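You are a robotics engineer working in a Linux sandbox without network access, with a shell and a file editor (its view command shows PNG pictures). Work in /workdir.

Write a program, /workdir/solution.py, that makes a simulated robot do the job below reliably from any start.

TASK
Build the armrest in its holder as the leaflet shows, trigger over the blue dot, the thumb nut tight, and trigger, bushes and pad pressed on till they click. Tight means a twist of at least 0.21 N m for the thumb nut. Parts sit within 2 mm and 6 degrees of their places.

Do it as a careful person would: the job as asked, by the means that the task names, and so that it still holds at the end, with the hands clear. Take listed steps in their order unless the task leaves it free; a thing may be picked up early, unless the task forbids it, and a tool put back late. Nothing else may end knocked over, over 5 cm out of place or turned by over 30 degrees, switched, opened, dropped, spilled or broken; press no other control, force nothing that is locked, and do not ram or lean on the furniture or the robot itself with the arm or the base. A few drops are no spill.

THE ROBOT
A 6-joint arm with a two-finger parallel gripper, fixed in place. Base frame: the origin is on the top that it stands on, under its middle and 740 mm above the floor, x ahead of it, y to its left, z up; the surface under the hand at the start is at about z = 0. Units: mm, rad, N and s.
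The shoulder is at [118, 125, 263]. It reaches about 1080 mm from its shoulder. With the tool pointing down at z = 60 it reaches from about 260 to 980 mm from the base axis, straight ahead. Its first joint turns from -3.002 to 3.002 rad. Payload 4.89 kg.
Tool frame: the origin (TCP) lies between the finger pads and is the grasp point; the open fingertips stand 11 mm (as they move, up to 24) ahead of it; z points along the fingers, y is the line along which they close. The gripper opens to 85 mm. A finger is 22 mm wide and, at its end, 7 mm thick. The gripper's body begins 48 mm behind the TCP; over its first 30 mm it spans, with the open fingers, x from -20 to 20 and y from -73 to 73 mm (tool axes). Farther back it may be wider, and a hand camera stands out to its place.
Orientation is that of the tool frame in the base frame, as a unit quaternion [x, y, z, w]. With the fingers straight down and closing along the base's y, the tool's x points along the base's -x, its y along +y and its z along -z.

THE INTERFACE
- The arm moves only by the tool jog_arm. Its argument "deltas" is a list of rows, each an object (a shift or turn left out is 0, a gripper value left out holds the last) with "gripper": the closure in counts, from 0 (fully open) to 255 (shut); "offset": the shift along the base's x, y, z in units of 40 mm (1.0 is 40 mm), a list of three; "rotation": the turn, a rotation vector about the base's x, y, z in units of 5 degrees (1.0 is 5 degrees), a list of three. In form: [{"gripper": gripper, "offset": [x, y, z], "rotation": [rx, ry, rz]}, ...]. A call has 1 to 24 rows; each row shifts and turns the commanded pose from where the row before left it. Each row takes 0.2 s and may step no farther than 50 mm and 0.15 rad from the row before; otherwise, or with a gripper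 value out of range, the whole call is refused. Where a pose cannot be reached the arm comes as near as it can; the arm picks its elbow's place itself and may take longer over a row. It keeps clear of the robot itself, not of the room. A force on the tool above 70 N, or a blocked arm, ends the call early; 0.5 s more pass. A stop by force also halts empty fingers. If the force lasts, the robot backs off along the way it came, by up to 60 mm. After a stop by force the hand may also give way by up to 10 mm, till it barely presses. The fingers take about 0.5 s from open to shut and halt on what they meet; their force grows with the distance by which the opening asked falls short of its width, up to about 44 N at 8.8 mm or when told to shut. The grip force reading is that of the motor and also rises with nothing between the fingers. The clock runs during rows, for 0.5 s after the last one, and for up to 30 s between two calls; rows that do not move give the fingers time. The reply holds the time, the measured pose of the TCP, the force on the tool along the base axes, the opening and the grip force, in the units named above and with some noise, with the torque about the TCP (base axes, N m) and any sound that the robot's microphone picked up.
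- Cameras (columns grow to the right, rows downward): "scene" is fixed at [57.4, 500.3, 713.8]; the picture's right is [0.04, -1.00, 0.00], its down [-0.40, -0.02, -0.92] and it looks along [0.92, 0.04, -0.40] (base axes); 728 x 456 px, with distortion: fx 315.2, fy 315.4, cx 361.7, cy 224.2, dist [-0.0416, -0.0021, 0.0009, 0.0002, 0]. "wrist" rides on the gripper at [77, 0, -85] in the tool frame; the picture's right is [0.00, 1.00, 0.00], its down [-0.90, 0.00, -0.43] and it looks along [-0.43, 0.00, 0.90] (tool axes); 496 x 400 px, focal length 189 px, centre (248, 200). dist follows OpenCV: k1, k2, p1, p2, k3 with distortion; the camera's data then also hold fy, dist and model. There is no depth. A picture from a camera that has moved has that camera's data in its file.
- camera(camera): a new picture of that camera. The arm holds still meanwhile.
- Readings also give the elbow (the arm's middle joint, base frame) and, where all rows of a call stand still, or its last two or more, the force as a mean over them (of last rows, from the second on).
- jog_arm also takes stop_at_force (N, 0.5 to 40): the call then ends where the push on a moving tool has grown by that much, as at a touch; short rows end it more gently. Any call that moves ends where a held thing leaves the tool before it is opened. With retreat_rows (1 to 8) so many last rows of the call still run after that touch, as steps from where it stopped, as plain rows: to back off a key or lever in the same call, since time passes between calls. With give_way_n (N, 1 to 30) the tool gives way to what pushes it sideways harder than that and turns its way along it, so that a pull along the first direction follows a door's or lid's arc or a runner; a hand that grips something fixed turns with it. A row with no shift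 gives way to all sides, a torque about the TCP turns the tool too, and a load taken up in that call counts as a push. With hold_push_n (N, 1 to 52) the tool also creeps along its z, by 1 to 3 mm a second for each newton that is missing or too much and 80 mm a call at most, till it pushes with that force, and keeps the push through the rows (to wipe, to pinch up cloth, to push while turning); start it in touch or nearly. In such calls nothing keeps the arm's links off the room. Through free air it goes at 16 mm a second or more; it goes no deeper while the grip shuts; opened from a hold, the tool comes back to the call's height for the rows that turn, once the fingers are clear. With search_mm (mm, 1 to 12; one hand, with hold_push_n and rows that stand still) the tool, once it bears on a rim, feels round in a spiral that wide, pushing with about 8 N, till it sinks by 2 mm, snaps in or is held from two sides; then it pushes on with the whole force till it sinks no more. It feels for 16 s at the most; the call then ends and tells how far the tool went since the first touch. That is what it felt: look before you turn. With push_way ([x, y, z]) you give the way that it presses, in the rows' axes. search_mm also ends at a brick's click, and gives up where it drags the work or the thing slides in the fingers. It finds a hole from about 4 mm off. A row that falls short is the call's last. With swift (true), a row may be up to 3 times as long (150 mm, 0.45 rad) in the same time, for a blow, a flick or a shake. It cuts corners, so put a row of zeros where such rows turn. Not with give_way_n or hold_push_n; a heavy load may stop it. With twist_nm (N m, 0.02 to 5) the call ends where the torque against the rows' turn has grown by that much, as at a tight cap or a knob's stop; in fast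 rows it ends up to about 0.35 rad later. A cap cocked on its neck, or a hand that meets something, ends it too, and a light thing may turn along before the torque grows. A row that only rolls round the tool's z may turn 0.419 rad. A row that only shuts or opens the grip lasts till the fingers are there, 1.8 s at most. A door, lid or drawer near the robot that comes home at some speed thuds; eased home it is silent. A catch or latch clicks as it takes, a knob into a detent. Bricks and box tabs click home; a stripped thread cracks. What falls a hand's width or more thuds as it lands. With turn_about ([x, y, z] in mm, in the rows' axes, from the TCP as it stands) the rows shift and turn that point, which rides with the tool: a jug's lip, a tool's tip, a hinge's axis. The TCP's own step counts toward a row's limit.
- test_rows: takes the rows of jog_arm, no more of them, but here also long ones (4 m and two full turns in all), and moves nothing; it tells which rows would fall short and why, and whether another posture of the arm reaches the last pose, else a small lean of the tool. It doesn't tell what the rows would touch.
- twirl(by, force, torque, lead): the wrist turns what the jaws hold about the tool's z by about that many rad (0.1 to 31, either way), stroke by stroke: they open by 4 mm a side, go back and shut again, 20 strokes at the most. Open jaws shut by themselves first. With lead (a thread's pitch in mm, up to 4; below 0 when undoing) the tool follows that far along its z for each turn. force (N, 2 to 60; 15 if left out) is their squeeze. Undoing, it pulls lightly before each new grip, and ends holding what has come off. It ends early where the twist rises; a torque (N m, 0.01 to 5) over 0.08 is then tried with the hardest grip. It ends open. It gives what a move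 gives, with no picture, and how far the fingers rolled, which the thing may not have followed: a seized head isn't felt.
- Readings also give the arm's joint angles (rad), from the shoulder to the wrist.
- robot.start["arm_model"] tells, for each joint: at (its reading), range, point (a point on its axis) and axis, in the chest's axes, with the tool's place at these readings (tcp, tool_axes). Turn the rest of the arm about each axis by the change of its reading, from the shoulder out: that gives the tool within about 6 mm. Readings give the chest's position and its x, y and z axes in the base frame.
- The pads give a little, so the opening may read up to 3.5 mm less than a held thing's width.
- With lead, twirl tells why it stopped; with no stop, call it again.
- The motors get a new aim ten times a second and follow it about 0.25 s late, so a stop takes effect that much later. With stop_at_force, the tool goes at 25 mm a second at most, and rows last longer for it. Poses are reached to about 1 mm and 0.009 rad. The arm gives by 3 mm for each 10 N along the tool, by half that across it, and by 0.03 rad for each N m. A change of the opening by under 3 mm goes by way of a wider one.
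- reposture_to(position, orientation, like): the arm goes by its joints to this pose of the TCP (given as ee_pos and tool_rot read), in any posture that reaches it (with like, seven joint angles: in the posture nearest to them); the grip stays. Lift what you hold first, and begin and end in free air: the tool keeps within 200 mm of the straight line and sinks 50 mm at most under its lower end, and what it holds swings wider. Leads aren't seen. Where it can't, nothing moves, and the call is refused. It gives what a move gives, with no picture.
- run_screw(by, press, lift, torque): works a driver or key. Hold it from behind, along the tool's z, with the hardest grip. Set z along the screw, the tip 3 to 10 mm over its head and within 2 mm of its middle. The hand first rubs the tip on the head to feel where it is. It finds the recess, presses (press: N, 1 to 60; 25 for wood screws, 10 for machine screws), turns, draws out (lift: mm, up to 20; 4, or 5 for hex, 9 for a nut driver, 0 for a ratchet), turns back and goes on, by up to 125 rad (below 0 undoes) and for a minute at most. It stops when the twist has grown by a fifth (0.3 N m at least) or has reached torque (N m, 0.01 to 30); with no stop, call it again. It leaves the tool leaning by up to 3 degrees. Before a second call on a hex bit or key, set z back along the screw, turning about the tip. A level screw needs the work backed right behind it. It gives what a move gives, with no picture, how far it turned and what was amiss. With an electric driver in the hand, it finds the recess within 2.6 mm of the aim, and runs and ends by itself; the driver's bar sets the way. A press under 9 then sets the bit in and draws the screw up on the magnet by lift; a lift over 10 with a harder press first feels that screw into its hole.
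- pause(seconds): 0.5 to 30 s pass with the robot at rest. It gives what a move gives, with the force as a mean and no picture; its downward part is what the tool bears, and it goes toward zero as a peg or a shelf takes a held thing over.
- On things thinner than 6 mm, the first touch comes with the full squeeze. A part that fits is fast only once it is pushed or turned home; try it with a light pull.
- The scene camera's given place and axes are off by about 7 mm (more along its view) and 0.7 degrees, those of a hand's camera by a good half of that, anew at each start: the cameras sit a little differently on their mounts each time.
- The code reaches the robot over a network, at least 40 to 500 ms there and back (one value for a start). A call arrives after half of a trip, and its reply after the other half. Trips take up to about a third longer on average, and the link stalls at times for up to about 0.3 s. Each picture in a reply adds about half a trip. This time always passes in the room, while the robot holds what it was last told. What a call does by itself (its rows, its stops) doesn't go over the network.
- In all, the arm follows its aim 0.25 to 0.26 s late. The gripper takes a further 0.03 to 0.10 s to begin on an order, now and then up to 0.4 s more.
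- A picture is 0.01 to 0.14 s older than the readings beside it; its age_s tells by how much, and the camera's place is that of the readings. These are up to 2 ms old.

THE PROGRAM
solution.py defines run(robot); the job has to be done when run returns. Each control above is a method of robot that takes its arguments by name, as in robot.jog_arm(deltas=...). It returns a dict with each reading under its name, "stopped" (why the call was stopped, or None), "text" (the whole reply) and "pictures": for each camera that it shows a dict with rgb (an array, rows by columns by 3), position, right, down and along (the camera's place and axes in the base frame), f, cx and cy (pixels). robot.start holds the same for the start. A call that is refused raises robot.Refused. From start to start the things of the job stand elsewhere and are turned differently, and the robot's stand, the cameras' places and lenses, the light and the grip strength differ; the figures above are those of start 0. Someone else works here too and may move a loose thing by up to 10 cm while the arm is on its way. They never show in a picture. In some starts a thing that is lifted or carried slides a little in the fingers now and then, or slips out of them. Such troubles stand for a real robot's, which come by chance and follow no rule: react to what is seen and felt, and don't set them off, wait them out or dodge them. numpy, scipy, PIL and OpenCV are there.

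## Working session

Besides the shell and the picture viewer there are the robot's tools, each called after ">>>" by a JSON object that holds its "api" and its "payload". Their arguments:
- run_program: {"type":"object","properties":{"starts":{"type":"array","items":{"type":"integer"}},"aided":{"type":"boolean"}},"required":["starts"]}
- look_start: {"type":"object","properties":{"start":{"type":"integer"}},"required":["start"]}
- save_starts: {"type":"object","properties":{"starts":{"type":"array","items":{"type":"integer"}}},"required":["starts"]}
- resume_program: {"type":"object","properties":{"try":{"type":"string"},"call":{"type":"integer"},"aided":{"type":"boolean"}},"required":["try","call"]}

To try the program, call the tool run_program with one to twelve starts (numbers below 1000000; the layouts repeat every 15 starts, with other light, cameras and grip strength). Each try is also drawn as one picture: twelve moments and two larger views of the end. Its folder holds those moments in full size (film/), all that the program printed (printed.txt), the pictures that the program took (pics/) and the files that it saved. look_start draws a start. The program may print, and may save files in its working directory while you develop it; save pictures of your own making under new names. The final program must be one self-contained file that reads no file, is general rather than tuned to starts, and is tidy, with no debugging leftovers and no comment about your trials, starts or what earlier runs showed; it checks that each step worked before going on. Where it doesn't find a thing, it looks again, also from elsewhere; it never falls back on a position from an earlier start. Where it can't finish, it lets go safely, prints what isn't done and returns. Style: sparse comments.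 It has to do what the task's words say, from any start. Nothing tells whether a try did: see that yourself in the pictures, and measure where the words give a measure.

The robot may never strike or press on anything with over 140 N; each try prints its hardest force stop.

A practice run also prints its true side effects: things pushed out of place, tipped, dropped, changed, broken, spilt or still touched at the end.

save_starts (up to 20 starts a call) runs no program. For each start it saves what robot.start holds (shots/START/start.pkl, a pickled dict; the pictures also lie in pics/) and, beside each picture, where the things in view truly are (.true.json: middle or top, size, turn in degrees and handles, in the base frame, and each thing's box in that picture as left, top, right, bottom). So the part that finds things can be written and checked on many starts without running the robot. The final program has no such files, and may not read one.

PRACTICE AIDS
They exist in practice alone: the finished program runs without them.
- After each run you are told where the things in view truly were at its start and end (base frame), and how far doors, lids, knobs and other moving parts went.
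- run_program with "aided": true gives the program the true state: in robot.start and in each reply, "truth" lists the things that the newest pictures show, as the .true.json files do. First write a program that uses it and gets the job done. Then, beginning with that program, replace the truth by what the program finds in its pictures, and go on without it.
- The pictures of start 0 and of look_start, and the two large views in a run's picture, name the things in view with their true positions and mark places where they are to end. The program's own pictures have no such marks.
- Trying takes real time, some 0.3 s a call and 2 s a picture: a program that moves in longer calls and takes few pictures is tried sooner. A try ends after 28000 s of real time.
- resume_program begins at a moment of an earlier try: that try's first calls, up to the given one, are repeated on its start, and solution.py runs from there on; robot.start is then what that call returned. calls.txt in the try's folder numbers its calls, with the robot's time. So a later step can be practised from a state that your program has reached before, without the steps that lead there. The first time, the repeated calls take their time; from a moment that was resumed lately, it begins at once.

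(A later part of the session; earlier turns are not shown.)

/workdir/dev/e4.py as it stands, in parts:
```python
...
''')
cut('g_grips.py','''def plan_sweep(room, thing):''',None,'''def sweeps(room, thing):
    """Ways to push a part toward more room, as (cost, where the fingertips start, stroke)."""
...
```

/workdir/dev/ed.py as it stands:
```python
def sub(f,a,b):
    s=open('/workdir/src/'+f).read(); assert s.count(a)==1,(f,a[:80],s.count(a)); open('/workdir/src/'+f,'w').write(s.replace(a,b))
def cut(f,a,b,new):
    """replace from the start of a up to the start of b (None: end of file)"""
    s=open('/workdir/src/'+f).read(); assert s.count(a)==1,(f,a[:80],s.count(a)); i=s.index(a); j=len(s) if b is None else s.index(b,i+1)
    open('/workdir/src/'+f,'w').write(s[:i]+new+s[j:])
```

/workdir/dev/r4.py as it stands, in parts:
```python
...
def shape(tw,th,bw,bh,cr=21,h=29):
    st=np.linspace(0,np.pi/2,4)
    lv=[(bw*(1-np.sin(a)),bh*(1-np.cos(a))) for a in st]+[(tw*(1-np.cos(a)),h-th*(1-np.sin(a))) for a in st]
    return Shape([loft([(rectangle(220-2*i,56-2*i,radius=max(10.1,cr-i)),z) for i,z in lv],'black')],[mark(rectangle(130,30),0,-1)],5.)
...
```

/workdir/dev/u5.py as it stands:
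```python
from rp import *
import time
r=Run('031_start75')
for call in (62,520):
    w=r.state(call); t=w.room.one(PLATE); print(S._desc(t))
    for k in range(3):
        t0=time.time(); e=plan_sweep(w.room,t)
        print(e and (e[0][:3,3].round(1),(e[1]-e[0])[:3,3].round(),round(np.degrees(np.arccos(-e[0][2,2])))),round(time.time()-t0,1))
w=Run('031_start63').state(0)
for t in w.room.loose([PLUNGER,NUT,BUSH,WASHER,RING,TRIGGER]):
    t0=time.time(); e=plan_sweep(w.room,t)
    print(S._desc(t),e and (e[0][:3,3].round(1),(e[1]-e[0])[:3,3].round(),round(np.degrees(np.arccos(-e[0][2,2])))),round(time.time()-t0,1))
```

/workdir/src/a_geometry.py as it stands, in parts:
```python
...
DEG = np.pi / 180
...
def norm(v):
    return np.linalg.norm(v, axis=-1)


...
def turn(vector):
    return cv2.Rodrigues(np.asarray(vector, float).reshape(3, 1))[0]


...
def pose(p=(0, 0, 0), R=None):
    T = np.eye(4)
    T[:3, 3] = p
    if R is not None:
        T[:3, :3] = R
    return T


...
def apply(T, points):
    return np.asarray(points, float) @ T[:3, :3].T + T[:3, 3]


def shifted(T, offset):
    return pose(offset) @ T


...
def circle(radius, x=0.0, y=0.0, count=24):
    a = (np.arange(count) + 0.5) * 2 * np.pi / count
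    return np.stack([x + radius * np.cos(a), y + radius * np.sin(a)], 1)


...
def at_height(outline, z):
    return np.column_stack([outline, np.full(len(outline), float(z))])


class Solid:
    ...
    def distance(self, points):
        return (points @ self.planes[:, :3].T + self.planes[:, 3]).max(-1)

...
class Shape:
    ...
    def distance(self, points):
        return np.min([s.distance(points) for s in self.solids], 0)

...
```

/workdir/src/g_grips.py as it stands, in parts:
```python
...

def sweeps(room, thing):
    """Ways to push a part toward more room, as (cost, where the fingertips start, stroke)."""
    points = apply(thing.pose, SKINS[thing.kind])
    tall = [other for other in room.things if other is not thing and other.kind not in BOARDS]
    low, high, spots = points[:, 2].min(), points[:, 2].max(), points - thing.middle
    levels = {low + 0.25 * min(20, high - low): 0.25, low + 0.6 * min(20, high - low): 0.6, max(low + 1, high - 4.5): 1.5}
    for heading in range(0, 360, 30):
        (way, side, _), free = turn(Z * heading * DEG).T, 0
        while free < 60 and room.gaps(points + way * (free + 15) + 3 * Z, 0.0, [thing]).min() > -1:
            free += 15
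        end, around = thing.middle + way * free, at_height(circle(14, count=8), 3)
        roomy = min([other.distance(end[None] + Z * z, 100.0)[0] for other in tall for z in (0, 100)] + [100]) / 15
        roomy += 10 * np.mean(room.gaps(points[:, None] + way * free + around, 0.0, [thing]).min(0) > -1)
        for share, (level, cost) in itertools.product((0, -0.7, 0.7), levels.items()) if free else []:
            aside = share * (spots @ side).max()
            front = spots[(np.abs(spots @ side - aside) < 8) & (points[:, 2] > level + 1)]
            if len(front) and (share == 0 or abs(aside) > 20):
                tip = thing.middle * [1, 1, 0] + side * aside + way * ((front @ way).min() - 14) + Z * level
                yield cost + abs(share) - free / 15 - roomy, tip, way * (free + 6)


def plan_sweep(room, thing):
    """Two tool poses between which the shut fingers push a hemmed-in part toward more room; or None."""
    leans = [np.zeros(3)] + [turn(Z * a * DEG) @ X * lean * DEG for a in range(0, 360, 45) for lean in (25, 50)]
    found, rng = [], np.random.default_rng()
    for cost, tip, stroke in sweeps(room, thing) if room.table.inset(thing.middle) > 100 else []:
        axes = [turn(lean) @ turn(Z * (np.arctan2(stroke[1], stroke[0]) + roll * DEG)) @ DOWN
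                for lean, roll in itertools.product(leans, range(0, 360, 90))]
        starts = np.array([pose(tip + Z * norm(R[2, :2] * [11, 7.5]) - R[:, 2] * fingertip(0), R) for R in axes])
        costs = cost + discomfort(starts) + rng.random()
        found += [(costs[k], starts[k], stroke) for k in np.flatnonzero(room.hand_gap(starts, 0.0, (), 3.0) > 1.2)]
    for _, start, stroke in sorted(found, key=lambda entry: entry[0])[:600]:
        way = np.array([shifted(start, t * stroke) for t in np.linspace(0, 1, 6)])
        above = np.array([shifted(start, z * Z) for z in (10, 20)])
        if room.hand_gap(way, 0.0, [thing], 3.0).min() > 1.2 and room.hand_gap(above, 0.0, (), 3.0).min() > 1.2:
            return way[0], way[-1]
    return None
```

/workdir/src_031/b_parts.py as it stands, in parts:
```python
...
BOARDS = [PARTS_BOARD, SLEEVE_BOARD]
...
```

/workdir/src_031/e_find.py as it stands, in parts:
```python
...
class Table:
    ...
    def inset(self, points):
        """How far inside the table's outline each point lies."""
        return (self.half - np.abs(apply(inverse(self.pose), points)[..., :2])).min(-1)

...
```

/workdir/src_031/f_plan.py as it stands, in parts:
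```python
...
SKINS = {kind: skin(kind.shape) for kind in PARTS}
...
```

```bash
cd /workdir/dev && cat > e5.py <<'EOF'
from ed import *
cut('g_grips.py','''def sweeps(room, thing):''','''def plan_sweep(''','''def elbow_room(room, thing, shift):
    """A score for the room round and over a part, were it shifted so."""
    points, end = apply(thing.pose, SKINS[thing.kind]) + shift, thing.middle + shift
    beside = room.gaps(points[:, None] + at_height(circle(14, count=8), 3), 0.0, [thing]).min(0) > -1
    gaps = [other.distance(np.array([end, end + 100 * Z]), 100.0).min() for other in room.things
            if other is not thing and other.kind not in BOARDS]
    return 10 * beside.mean() + min(gaps + [100]) / 15 - max(0, norm(end[:2]) - 850) / 20


def sweeps(room, thing):
    """Ways to push a part toward more room, as (cost, where the fingertips start, stroke)."""
    points = apply(thing.pose, SKINS[thing.kind])
    low, high, spots = points[:, 2].min(), points[:, 2].max(), points - thing.middle
    foot, longest = min(20, high - low), thing.pose[:3, np.argmax(thing.shape.high - thing.shape.low)]
    levels = {low + 0.25 * foot: 0.25, low + 0.6 * foot: 0.6, max(low + 1, high - 4.5): 1.5}
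    for heading in range(0, 360, 30):
        (way, side, _), free = turn(Z * (np.arctan2(longest[1], longest[0]) + heading * DEG)).T, [0]
        while (free[-1] < 45 + 2 * thing.shape.radius and room.table.inset(thing.middle + way * free[-1]) > 100
               and room.gaps(points + way * (free[-1] + 15) + 3 * Z, 0.0, [thing]).min() > -1):
            free.append(free[-1] + 15)
        worth, length = max((elbow_room(room, thing, way * d) + min(d, 45) / 15 - d / 100, d) for d in free)
        for share, (level, cost) in itertools.product((0, -0.7, 0.7), levels.items()) if length else []:
            aside = share * (spots @ side).max()
            front = spots[(np.abs(spots @ side - aside) < 8) & (points[:, 2] > level + 1)]
            if len(front) and (share == 0 or abs(aside) > 20):
                tip = thing.middle * [1, 1, 0] + side * aside + way * ((front @ way).min() - 14) + Z * level
                yield cost + abs(share) - worth, tip, way * (length + 6)


''')
sub('g_grips.py','''in sweeps(room, thing) if room.table.inset(thing.middle) > 100 else []:''','''in sweeps(room, thing):''')
sub('g_grips.py','''way = np.array([shifted(start, t * stroke) for t in np.linspace(0, 1, 6)])
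        above''','''way = np.array([shifted(start, t * stroke) for t in np.linspace(0, 1, 2 + int(norm(stroke) / 10))])
        above''')
EOF
python3 e5.py && cd .. && dev/mkd.sh && cd dev && python3 u5.py
```

```text
<swivel plate [723.34, -75.21, 8.5] up[1.5, -22.7]+ yaw-175.6>
(array([644.8, -84.8,  35.5]), array([81.,  6.,  0.]), 0) 0.7
(array([644.8, -84.8,  35.5]), array([81.,  6.,  0.]), 0) 0.7
(array([644.8, -84.8,  35.5]), array([81.,  6.,  0.]), 0) 0.7
<swivel plate [621.86, -95.03, -0.2] up[-0.0, -0.0]+ yaw-175.3>
None 0.0
None 0.0
None 0.0
<glide ring [327.33, -139.0, 23.8] up[0.0, -0.0]+ yaw44.2> None 0.8
<pad bush [393.29, -269.33, 11.8] up[-0.0, -0.0]+ yaw57.6> (array([ 379.9, -243.7,   39.6]), array([ 24., -45.,   0.]), 0) 0.4
<pad bush [211.45, -125.3, -0.2] up[0.0, 0.0]+ yaw61.3> (array([ 219.2, -161.3,   29.4]), array([-1., 51.,  0.]), 25) 0.2
<thumb nut [562.4, -145.38, 11.8] up[-0.0, 0.0]+ yaw31.9> (array([ 549.2, -170.1,   42.8]), array([45., 85.,  0.]), 0) 0.4
<trigger [572.75, 259.21, -0.3] up[-0.0, 0.0]+ yaw99.5> (array([595.6, 243.9,  35.8]), array([-80.,  53.,   0.]), 0) 0.3
<ball plunger [490.26, 95.85, 7.7] up[-0.0, -0.0]+ yaw38.0> (array([491.3,  70.6,  36.7]), array([-33.,  74.,   0.]), 25) 0.3
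<ball plunger [545.82, 99.49, 7.7] up[-0.0, -0.0]+ yaw-129.1> None 0.2
<washer [513.96, -81.73, 24.27] up[0.8, -0.2]+ yaw27.0> (array([539.4, -95.8,  49. ]), array([-23.,  45.,   0.]), 50) 1.5
```

```bash
cd /workdir; wc -l src/*.py; cat dev/mk.sh; cat dev/mkd.sh; cat dev/u5.py
```

```text
   195 src/a_geometry.py
   199 src/b_parts.py
   229 src/c_arm.py
   259 src/d_vision.py
   414 src/e_find.py
   258 src/f_plan.py
   320 src/g_grips.py
   414 src/h_worker.py
   306 src/i_job.py
  2594 total
#!/bin/bash
# usage: mk.sh [extra dev files]  -> solution.py
cd /workdir; cat src/[a-y]_*.py "$@" > solution.py
#!/bin/bash
# dev build; optional: RUNPREFIX CALL to resume
cd /workdir; dev/mk.sh dev/harness.py dev/run1.py
if [ -n "$1" ]; then d=$(ls -d /workdir/runs/$1* | tail -1); echo "_RESUME='$d/ck_$2.pkl'" >> solution.py; fi
python3 -c "import solution"
from rp import *
import time
r=Run('031_start75')
for call in (62,520):
    w=r.state(call); t=w.room.one(PLATE); print(S._desc(t))
    for k in range(3):
        t0=time.time(); e=plan_sweep(w.room,t)
        print(e and (e[0][:3,3].round(1),(e[1]-e[0])[:3,3].round(),round(np.degrees(np.arccos(-e[0][2,2])))),round(time.time()-t0,1))
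w=Run('031_start63').state(0)
for t in w.room.loose([PLUNGER,NUT,BUSH,WASHER,RING,TRIGGER]):
    t0=time.time(); e=plan_sweep(w.room,t)
    print(S._desc(t),e and (e[0][:3,3].round(1),(e[1]-e[0])[:3,3].round(),round(np.degrees(np.arccos(-e[0][2,2])))),round(time.time()-t0,1))
```

```bash
cd /workdir; cat src/g_grips.py
```

```text
# ---------------------------------------------------------------- planning grips

class Grip:
    """A way to hold a part. The fingers lean from straight down about their closing line, reach past the
    point by depth and may stand aside of it. An exact grip is good enough to build the part in."""

    def __init__(self, kind, point, closing, width, lean, depth, aside, cost, exact):
        approach = turn(closing * lean * DEG) @ (np.cross(closing, X) if closing[2] else -Z)
        axes = np.column_stack([np.cross(closing, approach), closing, approach])
        self.pose = pose(point + approach * (depth - fingertip(width)) + aside * axes[:, 0], axes)
        self.kind, self.point, self.width, self.cost, self.exact = kind, np.array(point), width, cost, exact

    def clears(self, width, distances):
        centres, radii, _ = hand_balls(width)
        points = spread(np.array([backed(self.pose, distance) for distance in distances]), centres)
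        return (self.kind.shape.distance(points.reshape(-1, 3)).reshape(points.shape[:2]) - radii).min() > 0.3

    def openings(self):
        """The openings with which the hand gets round the part itself, each with a cost."""
        options = [(min(WIDE, self.width + spare), cost) for spare, cost in [(18, 0), (11, 0.5), (6, 2)]]
        fits = self.clears(self.width + 2, [0])
        return [(width, cost) for width, cost in options if fits and self.clears(width, [0, 10, 22, 35])]

    def likeness(self, other):
        """A cost for being like a grip that has failed."""
        return (self.width == other.width) * (0.5 + (self.point == other.point).all()) + (self is other)

    def squared(self, held):
        """The part's pose in the tool frame once the fingers have centred it."""
        point = apply(held, self.point)
        return shifted(turned(held, turn_of(turn_between(held[:3, :3] @ self.pose[:3, 1], Y)), point), -Y * point[1])


def grips_for(kind):
    """Points, depths and side steps come as {value: cost}."""

    def family(closing, width, points, depths, asides=None, limit=105, exact=-1, cost=0.0, least=0):
        leans = [lean for lean in range(-limit, limit + 1, 15) if abs(lean) >= least and lean > -180]
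        options = itertools.product(points.items(), depths.items(), (asides or {0: 0}).items(), leans,
                                    (1, -1) if kind.symmetry == 1 else (1,))
        return [Grip(kind, [x, 0, z], side * closing, width, lean, depth, aside, cost + c1 + c2 + c3,
                     abs(lean) <= exact and abs(x) < 30 and not (aside and kind is NUT))
                for ((x, z), c1), (depth, c2), (aside, c3), lean, side in options]

    def along(xs, z, step):
        return {(x, z): abs(x) / step for x in xs}

    edge = {0: 0, -5.5: 1, 5.5: 1}
    if kind is COLUMN:
        return [grip for closing, width, cost in [(Y, 21, 0), (X, 46, 0.2)] for grip in
                family(closing, width, {(0, 105): 0}, {15: 0, 6: 1.5}, None, 90, 60, cost)
                + family(closing, width, {(0, 85): 1, (0, 60): 1}, {6: 0, 2: 1}, None, 90, 60, cost)]
    if kind is SLEEVE:
        grips = family(Y, 44, along([-28, 0, 25, 50], 80, 40), {10: 0, 3: 1.5}, None, 180, 45)
        for closing, width in [(Y, 35), (X, 59)]:
            grips += family(closing, width, {(0, 25): 1, (0, 45): 0}, {8: 0, 0: 1}, None, 180, cost=3)
        for a in range(0, 180, 15):
            grips += family(turn(Z * a * DEG) @ Y, 8, {(0, 102): 0}, {6: 0}, None, 90, cost=4)
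        return grips
    if kind is TRIGGER:
        return (family(Y, 24, {(0, 39): 0}, {3.5: 0, 1: 1.5}, edge, 180, 15)
                + family(X, 18, {(0, 39): 0}, {3.5: 0, 1: 1.5}, edge, 180, 15, 0.3)
                + family(Y, 16, {(0, 18): 0}, {3: 0, 0: 1}, edge, 180, cost=2)
                + family(X, 12, {(0, 18): 0}, {3: 0, 0: 1}, edge, 180, cost=2))
    if kind is PLUNGER:
        corner = {-7.5: 1.5, 7.5: 1.5}
        return (family(Y, 12, {(0, 8): 0}, {3.5: 0, 1.5: 1.5}, {0: 0, -4: 0.7, 4: 0.7, **corner}, 105, 105)
                + family(Y, 12, {(0, 4): 0}, {3.5: 0, 1: 1.5}, {0: 0, **corner}, 180, least=120)
                + family(Y, 12, {(0, 10.5): 1.5}, {3.5: 0}, corner, 30, least=30))
    if kind is RING:
        return family(Y, 36, {(0, 2): 0}, {9: 0, 3.5: 1, 1.2: 2.5, -1: 4}, edge, 45, 30)
    if kind is WASHER:
        return family(Y, 24, {(0, 1.25): 0}, {7: 0, 3: 1, 0.7: 2.5, -1.5: 4}, edge, 45, 30)
    if kind is NUT:
        return family(Y, 28, {(0, 6): 0}, {3.5: 0, 1: 1, -1.5: 2.5}, edge, 180, 0)
    if kind is BUSH:
        return family(Y, 30, {(0, 8): 0}, {4: 0, 1: 1, -2: 2.5}, edge, 180, 15)
    if kind is PLATE:
        points = along([0, -15, 15, -35, 35, -55, 55], 3.5, 40)
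        grips = family(Y, 44, points, {2.5: 0, -0.5: 1.5, -3.5: 3}, None, 180, 30)
        for skew, width, depth in [(0, 44, 6), (-29, 42, 7), (29, 42, 7)]:
            grips += family(turn(X * skew * DEG) @ Y, width, points, {depth: 0}, None, 180, cost=skew ** 2 / 900, least=105)
        return grips + family(Z, 7, along([0, -20, 20], 3.5, 40), {-4: 0, -10: 1}, None, 180, cost=2)
    points = along([0, -25, 25, -50, 50, -75, 75], 14, 40)
    return (family(Y, 56, points, {9: 0, 3: 1, -3: 2.5}, None, 180, 15)
            + family(Z, 29, along([0, -40, 40], 14.5, 40), {0: 0, -10: 1}, None, 180, cost=2))


GRIPS = {kind: grips_for(kind) for kind in PARTS}
WEIGHTS = {COLUMN: 2.1, SLEEVE: 1.7, PLATE: 3.0, PAD: 1.5}
HEADINGS = range(0, 360, 20)


def discomfort(tools):
    """A cost for tool poses that lean or are near the ends of the arm's range; infinite beyond them."""
    q, lean = joints_for(tools), np.arccos(np.clip(-tools[..., 2, 2], -1, 1)) / (30 * DEG)
    cost = 3 * np.maximum(0, 0.45 - q[..., 2]) + np.maximum(0, np.abs(q[..., 5]) - 2.2) + 0.15 * np.abs(q[..., 5])
    return np.where(allowed(q), cost + lean + 0.3 * lean ** 2, np.inf)


def over_table(grips, poses):
    """For each pose of a part and each grip: whether the hand stays above the table."""
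    ups, which = np.unique(np.round(poses[:, 2], 3), axis=0, return_inverse=True)
    lowest = []
    for grip, spare in itertools.product(grips, (0, 6)):
        centres, radii, _ = hand_balls(grip.width + spare)
        lowest.append((ups[:, :3] @ apply(grip.pose, centres).T - radii - 3 * (radii > 10)).min(1) + ups[:, 3])
    return np.minimum(lowest[::2], lowest[1::2]).T[which.ravel()] > 0.3


def reach_costs(kind, grips, poses, rise=25.0):
    """For each pose of a part and each grip: the discomfort, and a cost for the weight's leverage."""
    costs, (i, k) = np.full((len(poses), len(grips)), np.inf), np.nonzero(over_table(grips, poses))
    tools = poses[i] @ np.array([grip.pose for grip in grips])[k]
    levers = (poses[i, :3, :3] @ (kind.shape.middle - np.array([grip.point for grip in grips]))[k, :, None])[..., 0]
    costs[i, k] = (np.maximum.reduce([discomfort(t) for t in (tools, shifted(tools, rise * Z), backed(tools, 35))])
                   + WEIGHTS.get(kind, 0.2) * np.abs(np.sum(np.cross(levers, Z) * tools[:, :3, 1], -1)) / 40)
    return costs


def topples(grip, poses):
    """Whether a flat part that is let go in these poses tips over toward the hand."""
    return (poses[..., 2, 2] > 0.2) & (poses[..., 2, 2] < 0.95) & (grip.kind in SLABS and grip.pose[2, 2] > 0.1)


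def crowding_costs(room, thing, grip, poses, costs, rise):
    """Adds a cost for what stands round the hand at each pose of the part; gives the opening to use too."""
    tools, total, opening = poses @ grip.pose, np.full(len(poses), np.inf), np.zeros(len(poses))
    live = np.flatnonzero(np.isfinite(costs))
    for lift in (0, rise / 3, rise):
        if len(live):
            live = live[room.hand_gap(shifted(tools[live], lift * Z), grip.width, [thing], 2.0) > 0.3]
    for share in (0.6, 1.3):
        some = live[topples(grip, poses[live])]
        if len(some):
            gaps = room.hand_gap(backed(tools[some], share * thing.shape.radius), WIDE, [thing], 6.0)
            live = np.setdiff1d(live, some[gaps < 5])
    for width, extra in grip.openings if len(live) else []:
        some = live[total[live] > costs[live] + extra + 0.5]
        for back in (0, 10, 22, 35):
            if len(some):
                some = some[room.hand_gap(backed(tools[some], back), width, [thing], 2.0) > 0.3]
        if len(some):
            cost = costs[some] + extra + 0.7 * (5 - room.hand_gap(shifted(tools[some], 5 * Z), width, [thing], 5.0))
            cost += 0.2 * (8 - room.hand_gap(shifted(tools[some], 45 * Z), width, [thing], 8.0).clip(0))
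            better = cost < total[some]
            total[some[better]], opening[some[better]] = cost[better], width
    return total, opening


Plan = collections.namedtuple("Plan", "cost grip start opening goal release")


def plan_move(room, thing, grips, goals, extra=0.0, rise=25.0):
    """The best way to take a part and bring it down at one of the goals, each with an extra cost; or None."""
    kind, T, goals = thing.kind, thing.pose, np.array(goals)
    if kind.symmetry == 0:
        T = T @ pose(R=turn(Z * np.arctan2(T[2, 1], T[2, 0])))
    starts = T @ kind.twins
    taking = reach_costs(kind, grips, starts)
    taking += [grip.cost + sum(map(grip.likeness, thing.grips_tried)) for grip in grips]
    giving = reach_costs(kind, grips, goals, rise) + np.reshape(extra, (-1, 1))
    bounds, best = taking.min(0) + giving.min(0), None
    for k in np.argsort(bounds):
        if not bounds[k] < (best.cost - 0.5 if best else np.inf):
            break
        take, openings = crowding_costs(room, thing, grips[k], starts, taking[:, k], 25.0)
        if take.min() + giving[:, k].min() < (best.cost if best else np.inf):
            give, releases = crowding_costs(room, thing, grips[k], goals, giving[:, k], rise)
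            rolls = [np.nan_to_num(joints_for(poses @ grips[k].pose)[:, 5]) for poses in (starts, goals)]
            total = take[:, None] + give + 0.1 * np.abs(rolls[0][:, None] - rolls[1])
            i, j = np.unravel_index(total.argmin(), total.shape)
            if total[i, j] < (best.cost if best else np.inf):
                best = Plan(total[i, j], grips[k], starts[i], openings[i], goals[j], releases[j])
    return best


def free_spots(room, thing, count=2):
    """Places on the table that are easy to reach and have room for a part and the hand round it."""
    spots = room.table.grid(30.0)
    clear = np.min([other.distance(spots + Z * z, 250.0) - 50 * (other.kind in (HOLDER, LEAFLET))
                    for other in room.things + [room.stand] if other is not thing for z in (8, 80)], 0)
    radius = thing.shape.radius
    cost = (((norm(spots) - 620) / 120) ** 2 + norm(spots - thing.middle) / 400 + np.maximum(0, radius + 15 - clear)
            + np.maximum(0, 120 + 0.3 * radius - clear) / 8 + np.maximum(0, radius + 70 - room.table.inset(spots)) / 8)
    found = []
    for _ in range(count):
        found.append(spots[cost.argmin()])
        cost[norm(spots - found[-1]) < 150] = np.inf
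    return found


def stances_of(kind):
    """The ways in which a part can lie, with each of its like sides down."""
    twins = kind.twins[::1 if kind.symmetry else 6]
    return list({tuple(np.round(T[2, :3], 2)): T for rest in kind.rests for T in rest @ twins}.values())


def resting_goals(room, thing, rests):
    """Poses in the open, with a cost for a drop and for a heading that is far from the holder's."""
    goals = np.array([shifted(pose(R=turn(Z * yaw * DEG)) @ rest, spot + Z * lift) for lift in (0.5, 3.0)
                      for spot in free_spots(room, thing) for rest in rests for yaw in HEADINGS])
    askew = 1 - np.cos(thing.kind.symmetry * angle_between(goals[:, :3, 0], room.one(HOLDER).pose[:3, 0]))
    return goals, np.repeat([0.0, 1.5], len(goals) // 2) + 0.4 * askew


def halfway_goals(room, thing):
    """Poses on the way to upright, each with the cost of the moves that must follow. A flat part
    may also be stood on an edge, from which it tips onto its underside."""
    kind, grips = thing.kind, GRIPS[thing.kind]
    twins, stances = kind.twins[::1 if kind.symmetry else 6], stances_of(kind)
    for tilt in [Y * 25, Y * 40, Y * 55, Y * 70, X * 30, X * 45] if kind in SLABS else []:
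        tipped = pose(R=turn(tilt * DEG))
        stances += list(shifted(tipped, -Z * apply(tipped, kind.shape.corners)[:, 2].min()) @ twins)
    goals, extra = resting_goals(room, thing, stances)
    lying = shifted(goals[:len(goals) // 2], -0.5 * Z)
    up = np.abs(lying[:, 2, 2]) if kind.reversible else lying[:, 2, 2]
    onward = np.where(up > (0.2 if kind in SLABS else 0.99), np.arccos(up.clip(-1, 1)) / (15 * DEG), 50.0)
    giving = reach_costs(kind, grips, goals) + extra[:, None] + [g.cost if g.openings else np.inf for g in grips]
    takings = [reach_costs(kind, grips, lying @ twin) for twin in twins]
    for _ in range(2):
        finishing = 4 + (giving + np.tile(onward, 2)[:, None]).min(0)
        for k, (twin, taking) in itertools.product(np.argsort(finishing), zip(twins, takings)):
            costs = taking[:, k] + finishing[k]
            costs[costs > onward - 1] = np.inf
            onward = np.minimum(onward, crowding_costs(room, thing, grips[k], lying @ twin, costs, 25.0)[0])
    by_heading = onward.reshape(-1, len(HEADINGS))
    onward = ndimage.convolve1d(by_heading, [0.1, 0.8, 0.1], mode="wrap").clip(by_heading).ravel()
    return goals, extra + np.tile(onward, 2) + np.random.default_rng().random(len(goals))


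def tipped_over(thing):
    """The pose in which a flat part ends that stands on an edge."""
    corners = thing.corners
    return turned(thing.pose, turn_of(turn_between(thing.up, Z)), corners[corners[:, 2].argmin()])


def plan_aside(room, thing):
    """A way to put a part down in the open: upright if that can be done, or else on the way there."""
    grips = GRIPS[thing.kind]
    return (plan_move(room, thing, grips, *resting_goals(room, thing, thing.kind.rests[:1]))
            or plan_move(room, thing, grips, *halfway_goals(room, thing)))


def plan_drag(room, thing):
    """Two tool poses between which the shut fingers hook a far part's top edge and draw it nearer; or None."""
    outward, points = (thing.middle - SHOULDER) * [1, 1, 0], apply(thing.pose, thing.shape.points)
    if norm(outward) < 900:
        return None
    found = []
    for share, veer in itertools.product((-0.75, -0.5, 0, 0.5, 0.75), range(-45, 46, 15)):
        spot = apply(thing.pose, thing.shape.middle + share * thing.shape.high[0] * X)
        out = turn(Z * veer * DEG) @ unit(outward)
        side, near = np.cross(Z, out), points[norm(points - spot) < 70]
        front = points[np.abs((points - spot) @ side) < 12]
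        stroke = 0
        while stroke < 120 and room.gaps(near - out * (stroke + 30) + 14 * Z, 0.0, [thing]).min() > 0:
            stroke += 30
        for lean, roll, bite in itertools.product((25, 35, 45, 55), range(0, 360, 90), (9, 5)) if stroke else []:
            R = turn(-side * lean * DEG) @ np.column_stack([-out, side, -Z])
            edge = front[np.argmin(front @ R[:, 0])]
            place = edge - side * ((edge - spot) @ side) - R[:, 0] * (7.5 if roll % 180 else 11)
            tool = pose(place + R[:, 2] * (bite - fingertip(0)), R @ turn(Z * roll * DEG))
            cost = discomfort(tool) + abs(veer) / 40 - stroke / 30 - 2 * abs(share) - bite / 4
            found.append((cost, tool, -out * stroke))
    for cost, tool, stroke in sorted(found, key=lambda entry: entry[0])[:150]:
        way = np.array([shifted(tool, t * stroke) for t in np.linspace(0, 1, 8)] + [shifted(tool, 20 * Z)])
        if np.isfinite(cost) and room.hand_gap(way, 0.0, [thing]).min() > 2 and room.hand_gap(way[-1:], 0.0)[0] > 2:
            return shifted(way[0], -4 * Z), way[-2]
    return None


def elbow_room(room, thing, shift):
    """A score for the room round and over a part, were it shifted so."""
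    points, end = apply(thing.pose, SKINS[thing.kind]) + shift, thing.middle + shift
    beside = room.gaps(points[:, None] + at_height(circle(14, count=8), 3), 0.0, [thing]).min(0) > -1
    gaps = [other.distance(np.array([end, end + 100 * Z]), 100.0).min() for other in room.things
            if other is not thing and other.kind not in BOARDS]
    return 10 * beside.mean() + min(gaps + [100]) / 15 - max(0, norm(end[:2]) - 850) / 20


def sweeps(room, thing):
    """Ways to push a part toward more room, as (cost, where the fingertips start, stroke)."""
    points = apply(thing.pose, SKINS[thing.kind])
    low, high, spots = points[:, 2].min(), points[:, 2].max(), points - thing.middle
    foot, longest = min(20, high - low), thing.pose[:3, np.argmax(thing.shape.high - thing.shape.low)]
    levels = {low + 0.25 * foot: 0.25, low + 0.6 * foot: 0.6, max(low + 1, high - 4.5): 1.5}
    for heading in range(0, 360, 30):
        (way, side, _), free = turn(Z * (np.arctan2(longest[1], longest[0]) + heading * DEG)).T, [0]
        while (free[-1] < 45 + 2 * thing.shape.radius and room.table.inset(thing.middle + way * free[-1]) > 100
               and room.gaps(points + way * (free[-1] + 15) + 3 * Z, 0.0, [thing]).min() > -1):
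            free.append(free[-1] + 15)
        worth, length = max((elbow_room(room, thing, way * d) + min(d, 45) / 15 - d / 100, d) for d in free)
        for share, (level, cost) in itertools.product((0, -0.7, 0.7), levels.items()) if length else []:
            aside = share * (spots @ side).max()
            front = spots[(np.abs(spots @ side - aside) < 8) & (points[:, 2] > level + 1)]
            if len(front) and (share == 0 or abs(aside) > 20):
                tip = thing.middle * [1, 1, 0] + side * aside + way * ((front @ way).min() - 14) + Z * level
                yield cost + abs(share) - worth, tip, way * (length + 6)


def plan_sweep(room, thing):
    """Two tool poses between which the shut fingers push a hemmed-in part toward more room; or None."""
    leans = [np.zeros(3)] + [turn(Z * a * DEG) @ X * lean * DEG for a in range(0, 360, 45) for lean in (25, 50)]
    found, rng = [], np.random.default_rng()
    for cost, tip, stroke in sweeps(room, thing):
        axes = [turn(lean) @ turn(Z * (np.arctan2(stroke[1], stroke[0]) + roll * DEG)) @ DOWN
                for lean, roll in itertools.product(leans, range(0, 360, 90))]
        starts = np.array([pose(tip + Z * norm(R[2, :2] * [11, 7.5]) - R[:, 2] * fingertip(0), R) for R in axes])
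        costs = cost + discomfort(starts) + rng.random()
        found += [(costs[k], starts[k], stroke) for k in np.flatnonzero(room.hand_gap(starts, 0.0, (), 3.0) > 1.2)]
    for _, start, stroke in sorted(found, key=lambda entry: entry[0])[:600]:
        way = np.array([shifted(start, t * stroke) for t in np.linspace(0, 1, 2 + int(norm(stroke) / 10))])
        above = np.array([shifted(start, z * Z) for z in (10, 20)])
        if room.hand_gap(way, 0.0, [thing], 3.0).min() > 1.2 and room.hand_gap(above, 0.0, (), 3.0).min() > 1.2:
            return way[0], way[-1]
    return None
```

```bash
cd /workdir; cat src/h_worker.py
```

```text
# ---------------------------------------------------------------- looking and handling

TALLEST_PART = 135.0
SURVEY_ORDER = [LEAFLET, CARTON, TIN, PAD, SLEEVE, HOLDER, PLATE, COLUMN,
                RING, BUSH, BUSH, NUT, TRIGGER, PLUNGER, PLUNGER, WASHER]


class Worker:
    def __init__(self, robot):
        self.robot, self.arm = robot, Arm(robot)
        self.room, self.lens = Room(), Lens()
        self.load = self.plan = self.gripped = None
        self.lost_at, self.touched = {}, False

    def go(self, goal):
        path = plan_path(self.room, self.arm.tool, goal, self.arm.width, self.load)
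        if path is None:
            raise Setback("there is no clear way for the arm")
        if not self.arm.run(self.arm.rows_through(path)):
            self.check_grip()
            raise Setback("the arm was stopped on its way: " + self.arm.stopped)
        self.check_grip()

    def rise(self, height):
        q = raised(self.arm.tool, height)
        if self.arm.place[2] < height and q is not None:
            self.go(arm_chain(q)[0])

    def look(self):
        return View(self.arm.picture(), self.lens, self.arm.width)

    def look_from(self, tools):
        views = []
        for tool in tools:
            try:
                self.go(tool)
            except Setback:
                if self.arm.stopped:
                    self.arm.relax()
                continue
            views.append(self.look())
            self.watch(views[-1:], STRAYS)
        return views

    def look_around(self, target, distance, count, earlier=()):
        """Adds pictures of a point to the earlier ones till there are so many."""
        if self.arm.counts:
            self.open_wide()
        views = list(earlier)
        for _ in range(2):
            rays = [unit(view.eye - target) for view in views]
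            views += self.look_from(plan_views(self.room, self.arm.tool, target, distance, count - len(views),
                                               self.arm.width, rays))
            if len(views) == count:
                break
            distance += 60
        if len(views) < 2:
            raise Setback("there is no room to look")
        return views

    def open_wide(self):
        for back in (0, 20, 45):
            tool = backed(self.arm.tool, back)
            if self.room.hand_gap(tool[None], WIDE)[0] > 6:
                self.arm.counts = 0
                self.arm.move(tool, step=20)
                return

    def tour(self, points, height, farthest, count, inset=-50.0):
        room = self.room
        return self.look_from(plan_survey(room, self.arm.tool, points, height, farthest, count, self.arm.width, inset))

    def overview(self):
        """Finds the table and the walls from high up."""
        arm, room, first = self.arm, self.room, self.robot.start["pictures"]
        views = [View(first["wrist"], self.lens, arm.width), View(first["scene"], Lens(), None)]
        room.table, room.unknown_below = Table(views), 270.0
        spots = room.table.grid(40.0)
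        awkward = np.abs(norm(spots - SHOULDER * X) - 560) + 2 * np.maximum(0, 280 - room.table.inset(spots))
        arm.shift(Z * max(0, 330 - arm.place[2]))
        arm.shift(spots[awkward.argmin()] + 400 * Z - arm.place)
        views.append(self.look())
        room.table = Table(views)
        room.walls = room.table.walls(views)
        high = views[2:] + self.tour(room.table.grid(50.0), 580, 1300, 4, inset=110.0)
        room.table = Table(high if len(high) > 2 else views)
        room.walls = room.table.walls(high if len(high) > 2 else views)
        return high

    def clutter(self, views):
        """The places on the table that no picture shows to be bare."""
        room = self.room
        spots = room.table.grid(20.0)
        spots = spots[(room.table.inset(spots) > 70) & (norm(spots) < 1200)]
        seen = [seen_at(view, ndimage.binary_erosion(view.green, np.ones((7, 7))), spots) for view in views]
        spots = spots[~np.any([green & shown for green, shown in seen], 0)]
        for thing in room.things + [room.stand]:
            spots = spots[thing.distance(spots + Z * (70 if thing is room.stand else 1)) > 15]
        return spots

    def survey(self):
        """Finds all that stands on the table, and learns how the hand camera really sits."""
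        room, doubtful = self.room, []

        def enter(finder, kind):
            thing, merit = finder.search(kind)
            if merit > LIKELY:
                room.things.append(thing)
                finder.explain(thing)
                if merit < SURE and kind in PARTS:
                    doubtful.append(thing)

        views = self.overview()
        enter(Finder(views, room), LEAFLET)
        room.unknown_below = TALLEST_PART
        views += self.tour(self.clutter(views), 265, 560, 11)
        for kind in BOARDS:
            enter(Finder(views, room), kind)
            fit(room.loose(BOARDS), views, (10, 6, 4, 3, 2, 2), LEVEL, room.things, self.lens)
        room.things = room.loose(BOARDS)
        finder = Finder(views, room)
        for kind in SURVEY_ORDER:
            enter(finder, kind)
        holder = room.one(HOLDER) or self.seek(HOLDER)
        room.unknown_below = 0.0
        close = self.look_around(holder.middle, 190, 4)
        fit([holder] + room.loose(BOARDS), views + close, (5, 3, 2, 2), LEVEL, room.things, self.lens)
        self.watch(close, PARTS)
        for thing in room.loose():
            if thing in doubtful or holder.distance(thing.corners, 70.0).min() < 60:
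                if not self.recognise(thing) and thing in doubtful:
                    room.things.remove(thing)
        return close

    def watch(self, views, kinds, skip=None):
        """Keeps the places of loose things up to date with what new pictures show of them."""
        room = self.room
        for thing in room.loose(kinds):
            near = [view for view in views if norm(view.eye - thing.middle) < min(650, 25 * thing.shape.radius)]
            found, total = edge_tally(thing, near, room.things)
            if thing is skip or total < 25 or found > 0.55 * total:
                continue
            first = thing.pose
            if len(near) > 1 and thing.kind in PARTS:
                fit_lying(thing, near, reaches_for(thing, near), room.things)
            else:
                fit([thing], near, (8, 5, 3, 2), LEVEL, room.things)
            if edge_support(thing, near, room.things) > max(0.4, found / total + 0.05):
                continue
            thing.pose = first
            if found < 0.2 * total:
                moved, merit = Finder(near, room, [thing]).search(thing.kind, thing.middle, 130, 3)
                if merit > SURE + 0.1:
                    thing.pose = moved.pose

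    def look_at(self, thing, count=2, earlier=()):
        return self.look_around(thing.middle, 115 + 0.6 * thing.shape.radius, count, earlier)

    def recognise(self, thing):
        """Fits a thing to close pictures, however it lies there, and returns them if it is in them.
        Two pictures may deceive, so more are taken if the fit is weak or the thing seems to lean."""
        kind, first, views = thing.kind, thing.pose, []
        for count in (2, 4):
            views = self.look_at(thing, count, views)
            self.watch(views, PARTS, thing)
            finder = Finder(views, self.room, [thing])
            found = [finder.judge(kind, thing.pose), finder.search(kind, thing.middle, 15 + 0.3 * thing.shape.radius, 4)]
            if max(merit for _, merit in found) < SURE + 0.1:
                found.append(finder.search(kind, thing.middle, 140))
            best, merit = max(found, key=lambda entry: entry[1])
            if merit < LIKELY:
                break
            thing.pose = best.pose @ kind.flip if kind in TWO_FACED and best.up @ first[:3, 2] < -0.5 else best.pose
            if merit > SURE + 0.1 and min(abs(abs(thing.up[2]) - abs(rest[2, 2])) for rest in kind.rests) < 0.003:
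                break
        if merit < SURE:
            thing.pose = first
        return views if merit >= SURE else []

    def study(self, thing):
        """Takes close pictures of a loose part to learn its exact pose, and returns them."""
        for _ in range(3):
            last = thing.middle
            views = self.recognise(thing)
            if not views:
                self.lose(thing, last)
                break
            if norm(thing.middle - last) < 30 or len(views) > 2 and norm(thing.middle - views[-1].eye) < 170:
                return views
        raise Setback(f"the {thing.kind.name} is not where it was")

    def lose(self, thing, place):
        self.room.things.remove(thing)
        self.lost_at[thing.kind] = place * [1, 1, 0]

    def seek(self, kind):
        """Looks for a thing where it was last, then round there, on the armrest, and all over the table."""
        room, place = self.room, self.lost_at.get(kind)
        floor = min(TALLEST_PART, 25 + 2 * kind.shape.radius)
        spots = room.table.grid(40.0)
        rounds = [lambda: self.tour(spots[norm(spots) < 1200], 265, 560, 14)]
        if place is not None:
            rounds[:0] = [lambda: self.look_around(place, floor + 190, 3),
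                          lambda: self.tour(spots[norm(spots - place) < 300], 265, 560, 6)]
        if any(thing.built_in for thing in room.things):
            top = room.one(HOLDER).pose[:3, 3] + Z * max(thing.corners[:, 2].max() for thing in room.things
                                                         if thing.built_in)
            near = place is not None and norm((top - place)[:2]) < 120
            rounds.insert(0 if near else -1, lambda: self.look_around(top - 15 * Z, floor + 150, 3))
        for look in rounds:
            self.rise(floor + 90)
            room.unknown_below = floor
            try:
                views = look()
            except Setback:
                continue
            finally:
                room.unknown_below = 0.0
            thing = self.pick_out(kind, Finder(views, room))
            if thing:
                self.lost_at.pop(kind, None)
                return thing
        raise Setback(f"the {kind.name} is not to be found")

    def pick_out(self, kind, finder):
        """Takes a closer look at what seems to be a thing of this kind, and enters it if it is one."""
        for _ in range(3):
            thing, merit = finder.search(kind)
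            if merit < LIKELY:
                break
            self.room.things.append(thing)
            with contextlib.suppress(Setback):
                if self.recognise(thing):
                    return thing
            self.room.things.remove(thing)
            finder.explain(thing)
        return None

    def take(self, thing, plan, views):
        """Grips a part, after a last look at it."""
        arm, room, grip = self.arm, self.room, plan.grip
        thing.pose = plan.start
        thing.grips_tried.append(grip)
        self.go(backed(thing.pose @ grip.pose, 35))
        arm.open_to(plan.opening)
        view = self.look()
        found, total = edge_tally(thing, [view], room.things)
        if total > 25 and found < 0.15 * total:
            raise Setback(f"the {thing.kind.name} has moved")
        fit([thing], views + [view], (2.5, 2), stiffness([2, 2, 0.1], [0.1, 0.1, 2]), room.things)
        tool = thing.pose @ grip.pose
        arm.move(backed(tool, 30), rest=1)
        arm.move(backed(tool, 2), step=5, stop_at_force=6)
        if norm(arm.place - tool[:3, 3]) > 4.5:
            arm.move(backed(tool, 35), step=12)
            raise Setback(f"the fingers met something on the way to the {thing.kind.name}")
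        arm.settle(tool)
        if np.ptp(thing.corners[:, 2]) < 5 and room.hand_gap(tool[None], grip.width, [thing])[0] < 1.5:
            arm.open_to(grip.width + 6)
            arm.rest(4, hold_push_n=4)
        held = grip.squared(inverse(arm.tool) @ thing.pose)
        arm.open_to(0)
        arm.rest(2)
        if not -4.5 < arm.width - grip.width < 2.5 + 0.02 * grip.width:
            arm.open_to(plan.opening)
            arm.move(backed(tool, 35), step=12)
            raise Setback(f"the fingers missed the {thing.kind.name}")
        self.load, self.plan, self.gripped, self.touched = (thing, held), plan, held, False

    def comes_free(self, height):
        """Lifts the held part, but puts it back if it is fast on the armrest, whose weight then tells."""
        arm, thing, start = self.arm, self.load[0], self.arm.tool
        on_armrest = thing.middle[2] > 100
        lifted = arm.shift(height * Z, step=8, stop_at_force=20)
        self.check_grip()
        if not on_armrest or lifted and arm.rest(4) and -arm.force[2] < WEIGHTS.get(thing.kind, 0.3) + 1:
            return True
        arm.move(start, step=4, stop_at_force=10)
        self.check_grip()
        return False

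    def lift(self):
        if not self.comes_free(25.0):
            self.let_go()
            raise Setback("a part is stuck in the wrong place")
        self.draw_in()

    def draw_in(self):
        """Brings a far part low and straight toward the base, where it stays within reach should it fall."""
        arm, outward = self.arm, (self.load[0].middle - SHOULDER) * [1, 1, 0]
        lengths = np.arange(norm(outward) - 780, 70, -50)
        for length, height, veer in itertools.product(lengths, (0, 25, 60), (0, -25, 25)):
            top, step = shifted(arm.tool, height * Z), turn(Z * veer * DEG) @ unit(outward) * -length
            way = np.array([shifted(top, t * step) for t in np.linspace(0, 1, 20)])
            if self.room.gap(way, arm.width, self.load, 8.0).min() > 6:
                arm.run(arm.rows_through([top, way[-1]], step=30))
                return self.check_grip()

    def check_grip(self):
        if self.load:
            thing, held = self.load
            thing.pose = self.arm.tool @ held
            if "left the tool" in (self.arm.stopped or "") or self.arm.width < 0.5 * self.plan.grip.width:
                self.load = None
                self.lose(thing, thing.middle)
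                raise Setback(f"the {thing.kind.name} slipped out of the fingers")

    def check_load(self):
        """Sees how the part now sits between the fingers. It may have slid down; if it is heavy
        or has touched something, it may also have swung or been pushed up."""
        self.check_grip()
        (thing, held), view = self.load, self.look()
        closing = view.tool[:3, 1]
        across = unit(np.cross(closing, Z))
        axes = np.column_stack([across, closing, np.cross(across, closing)])
        first, found, forced = view.tool @ held, [], thing.kind in WEIGHTS or self.touched

        def attempt(start, slide=0, swing=0):
            thing.pose = shifted(turned(start, closing * swing * DEG, apply(start, self.plan.grip.point)), -Z * slide)
            shifts = [2 if swing else 0.3, 0.1, 3 if slide or swing else 0.3]
            fit([thing], [view], (4, 3, 2), stiffness(shifts, [0.2, 5 if swing else 1, 0.3], axes), self.room.things)
            doubt = 0.06 * bool(found) + 0.003 * abs(slide) + 0.002 * abs(swing)
            found.append((edge_support(thing, [view], self.room.things) - doubt, thing.pose))

        attempt(first)
        attempt(view.tool @ self.gripped)
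        for slide in [3, 7, 11, 16] + [-4] * (forced and thing.kind is not PAD):
            attempt(first, slide)
        if forced and max(merit for merit, _ in found) < 0.36:
            for slide, swing in itertools.product((0, 6, 13), (-50, -35, -22, -12, -5, 5, 12, 22, 35, 50)):
                attempt(first, slide, swing)
        thing.pose = max(found, key=lambda entry: entry[0])[1]
        if norm(thing.corners - apply(first, thing.shape.corners)).max() < 2.2:
            thing.pose = found[0][1]
        self.load = thing, inverse(view.tool) @ thing.pose
        return view

    def holds_at(self, goal):
        """Whether the held part is close to a pose, whatever its height."""
        thing = self.load[0]
        off = norm((thing.corners - apply(goal, thing.shape.corners))[:, :2]).max()
        return off < 8 and norm(turn_of(thing.pose[:3, :3] @ goal[:3, :3].T)) < 7 * DEG

    def carry(self, goal):
        """Brings the held part to a pose, and returns a picture of it there."""
        for _ in range(3):
            self.go(goal @ inverse(self.load[1]))
            view = self.check_load()
            if self.holds_at(goal):
                return view
        raise Setback(f"the {self.load[0].kind.name} does not stay put in the fingers")

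    def let_go(self):
        arm, (thing, held) = self.arm, self.load
        arm.relax()
        thing.pose, self.load = arm.tool @ held, None
        arm.open_to(self.plan.release)
        if topples(self.plan.grip, thing.pose):
            arm.open_to(WIDE)
            arm.move(backed(arm.tool, 1.3 * thing.shape.radius), step=12, rest=3)
        else:
            arm.move(backed(arm.tool, 35), step=12)

    def put_down(self, goal):
        self.carry(shifted(goal, HOVER * Z))
        self.arm.move(shifted(goal, 12 * Z) @ inverse(self.load[1]), rest=1)
        self.arm.shift(-15 * Z, step=3, stop_at_force=4)
        self.check_grip()
        thing = self.load[0]
        self.let_go()
        if thing.kind in SLABS and thing.up[2] > 0.2:
            thing.pose = tipped_over(thing)
        thing.moves += 1
        thing.grips_tried.clear()

    def set_aside(self, thing, views=None, depth=0):
        """Puts a part down in the open, or works toward that; tells whether anything could be done."""
        views = views or self.study(thing)
        plan = plan_aside(self.room, thing)
        if plan is None:
            return (self.clear_way(thing, thing.middle, lambda room: plan_aside(room, thing), depth)
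                    or self.push(thing, plan_drag(self.room, thing))
                    or self.clear_way(thing, thing.middle, lambda room: plan_drag(room, thing), depth)
                    or self.push(thing, plan_sweep(self.room, thing)))
        self.take(thing, plan, views)
        self.lift()
        self.put_down(plan.goal)
        return True

    def push(self, thing, ends):
        """Moves a part with the shut fingers, which go between these two poses."""
        arm = self.arm
        if ends:
            arm.open_to(0)
            self.go(shifted(ends[0], 20 * Z))
            arm.move(ends[0], step=3, stop_at_force=2)
            arm.move(ends[1], step=5, stop_at_force=25 if thing.kind in WEIGHTS else 8)
            thing.pose = shifted(thing.pose, 0.5 * (arm.place - ends[0][:3, 3]) * [1, 1, 0])
            thing.grips_tried.clear()
            arm.relax()
            arm.shift(45 * Z, step=12, stop_at_force=8)
            self.study(thing)
        return bool(ends)

    def clear_way(self, thing, place, planner, depth=0):
        """Sets aside the part near this place without which there would be a plan, if there is one."""
        near = [other for other in self.room.loose() if other is not thing and other.distance(place[None], 200.0) < 130]
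        near.sort(key=lambda other: other.distance(place[None], 200.0)[0])
        for gone in [[other] for other in near] + [near] if near and depth < 2 else []:
            if planner(self.room.changed(without=gone)):
                return self.set_aside(gone[0], depth=depth + 1)
        return False
```

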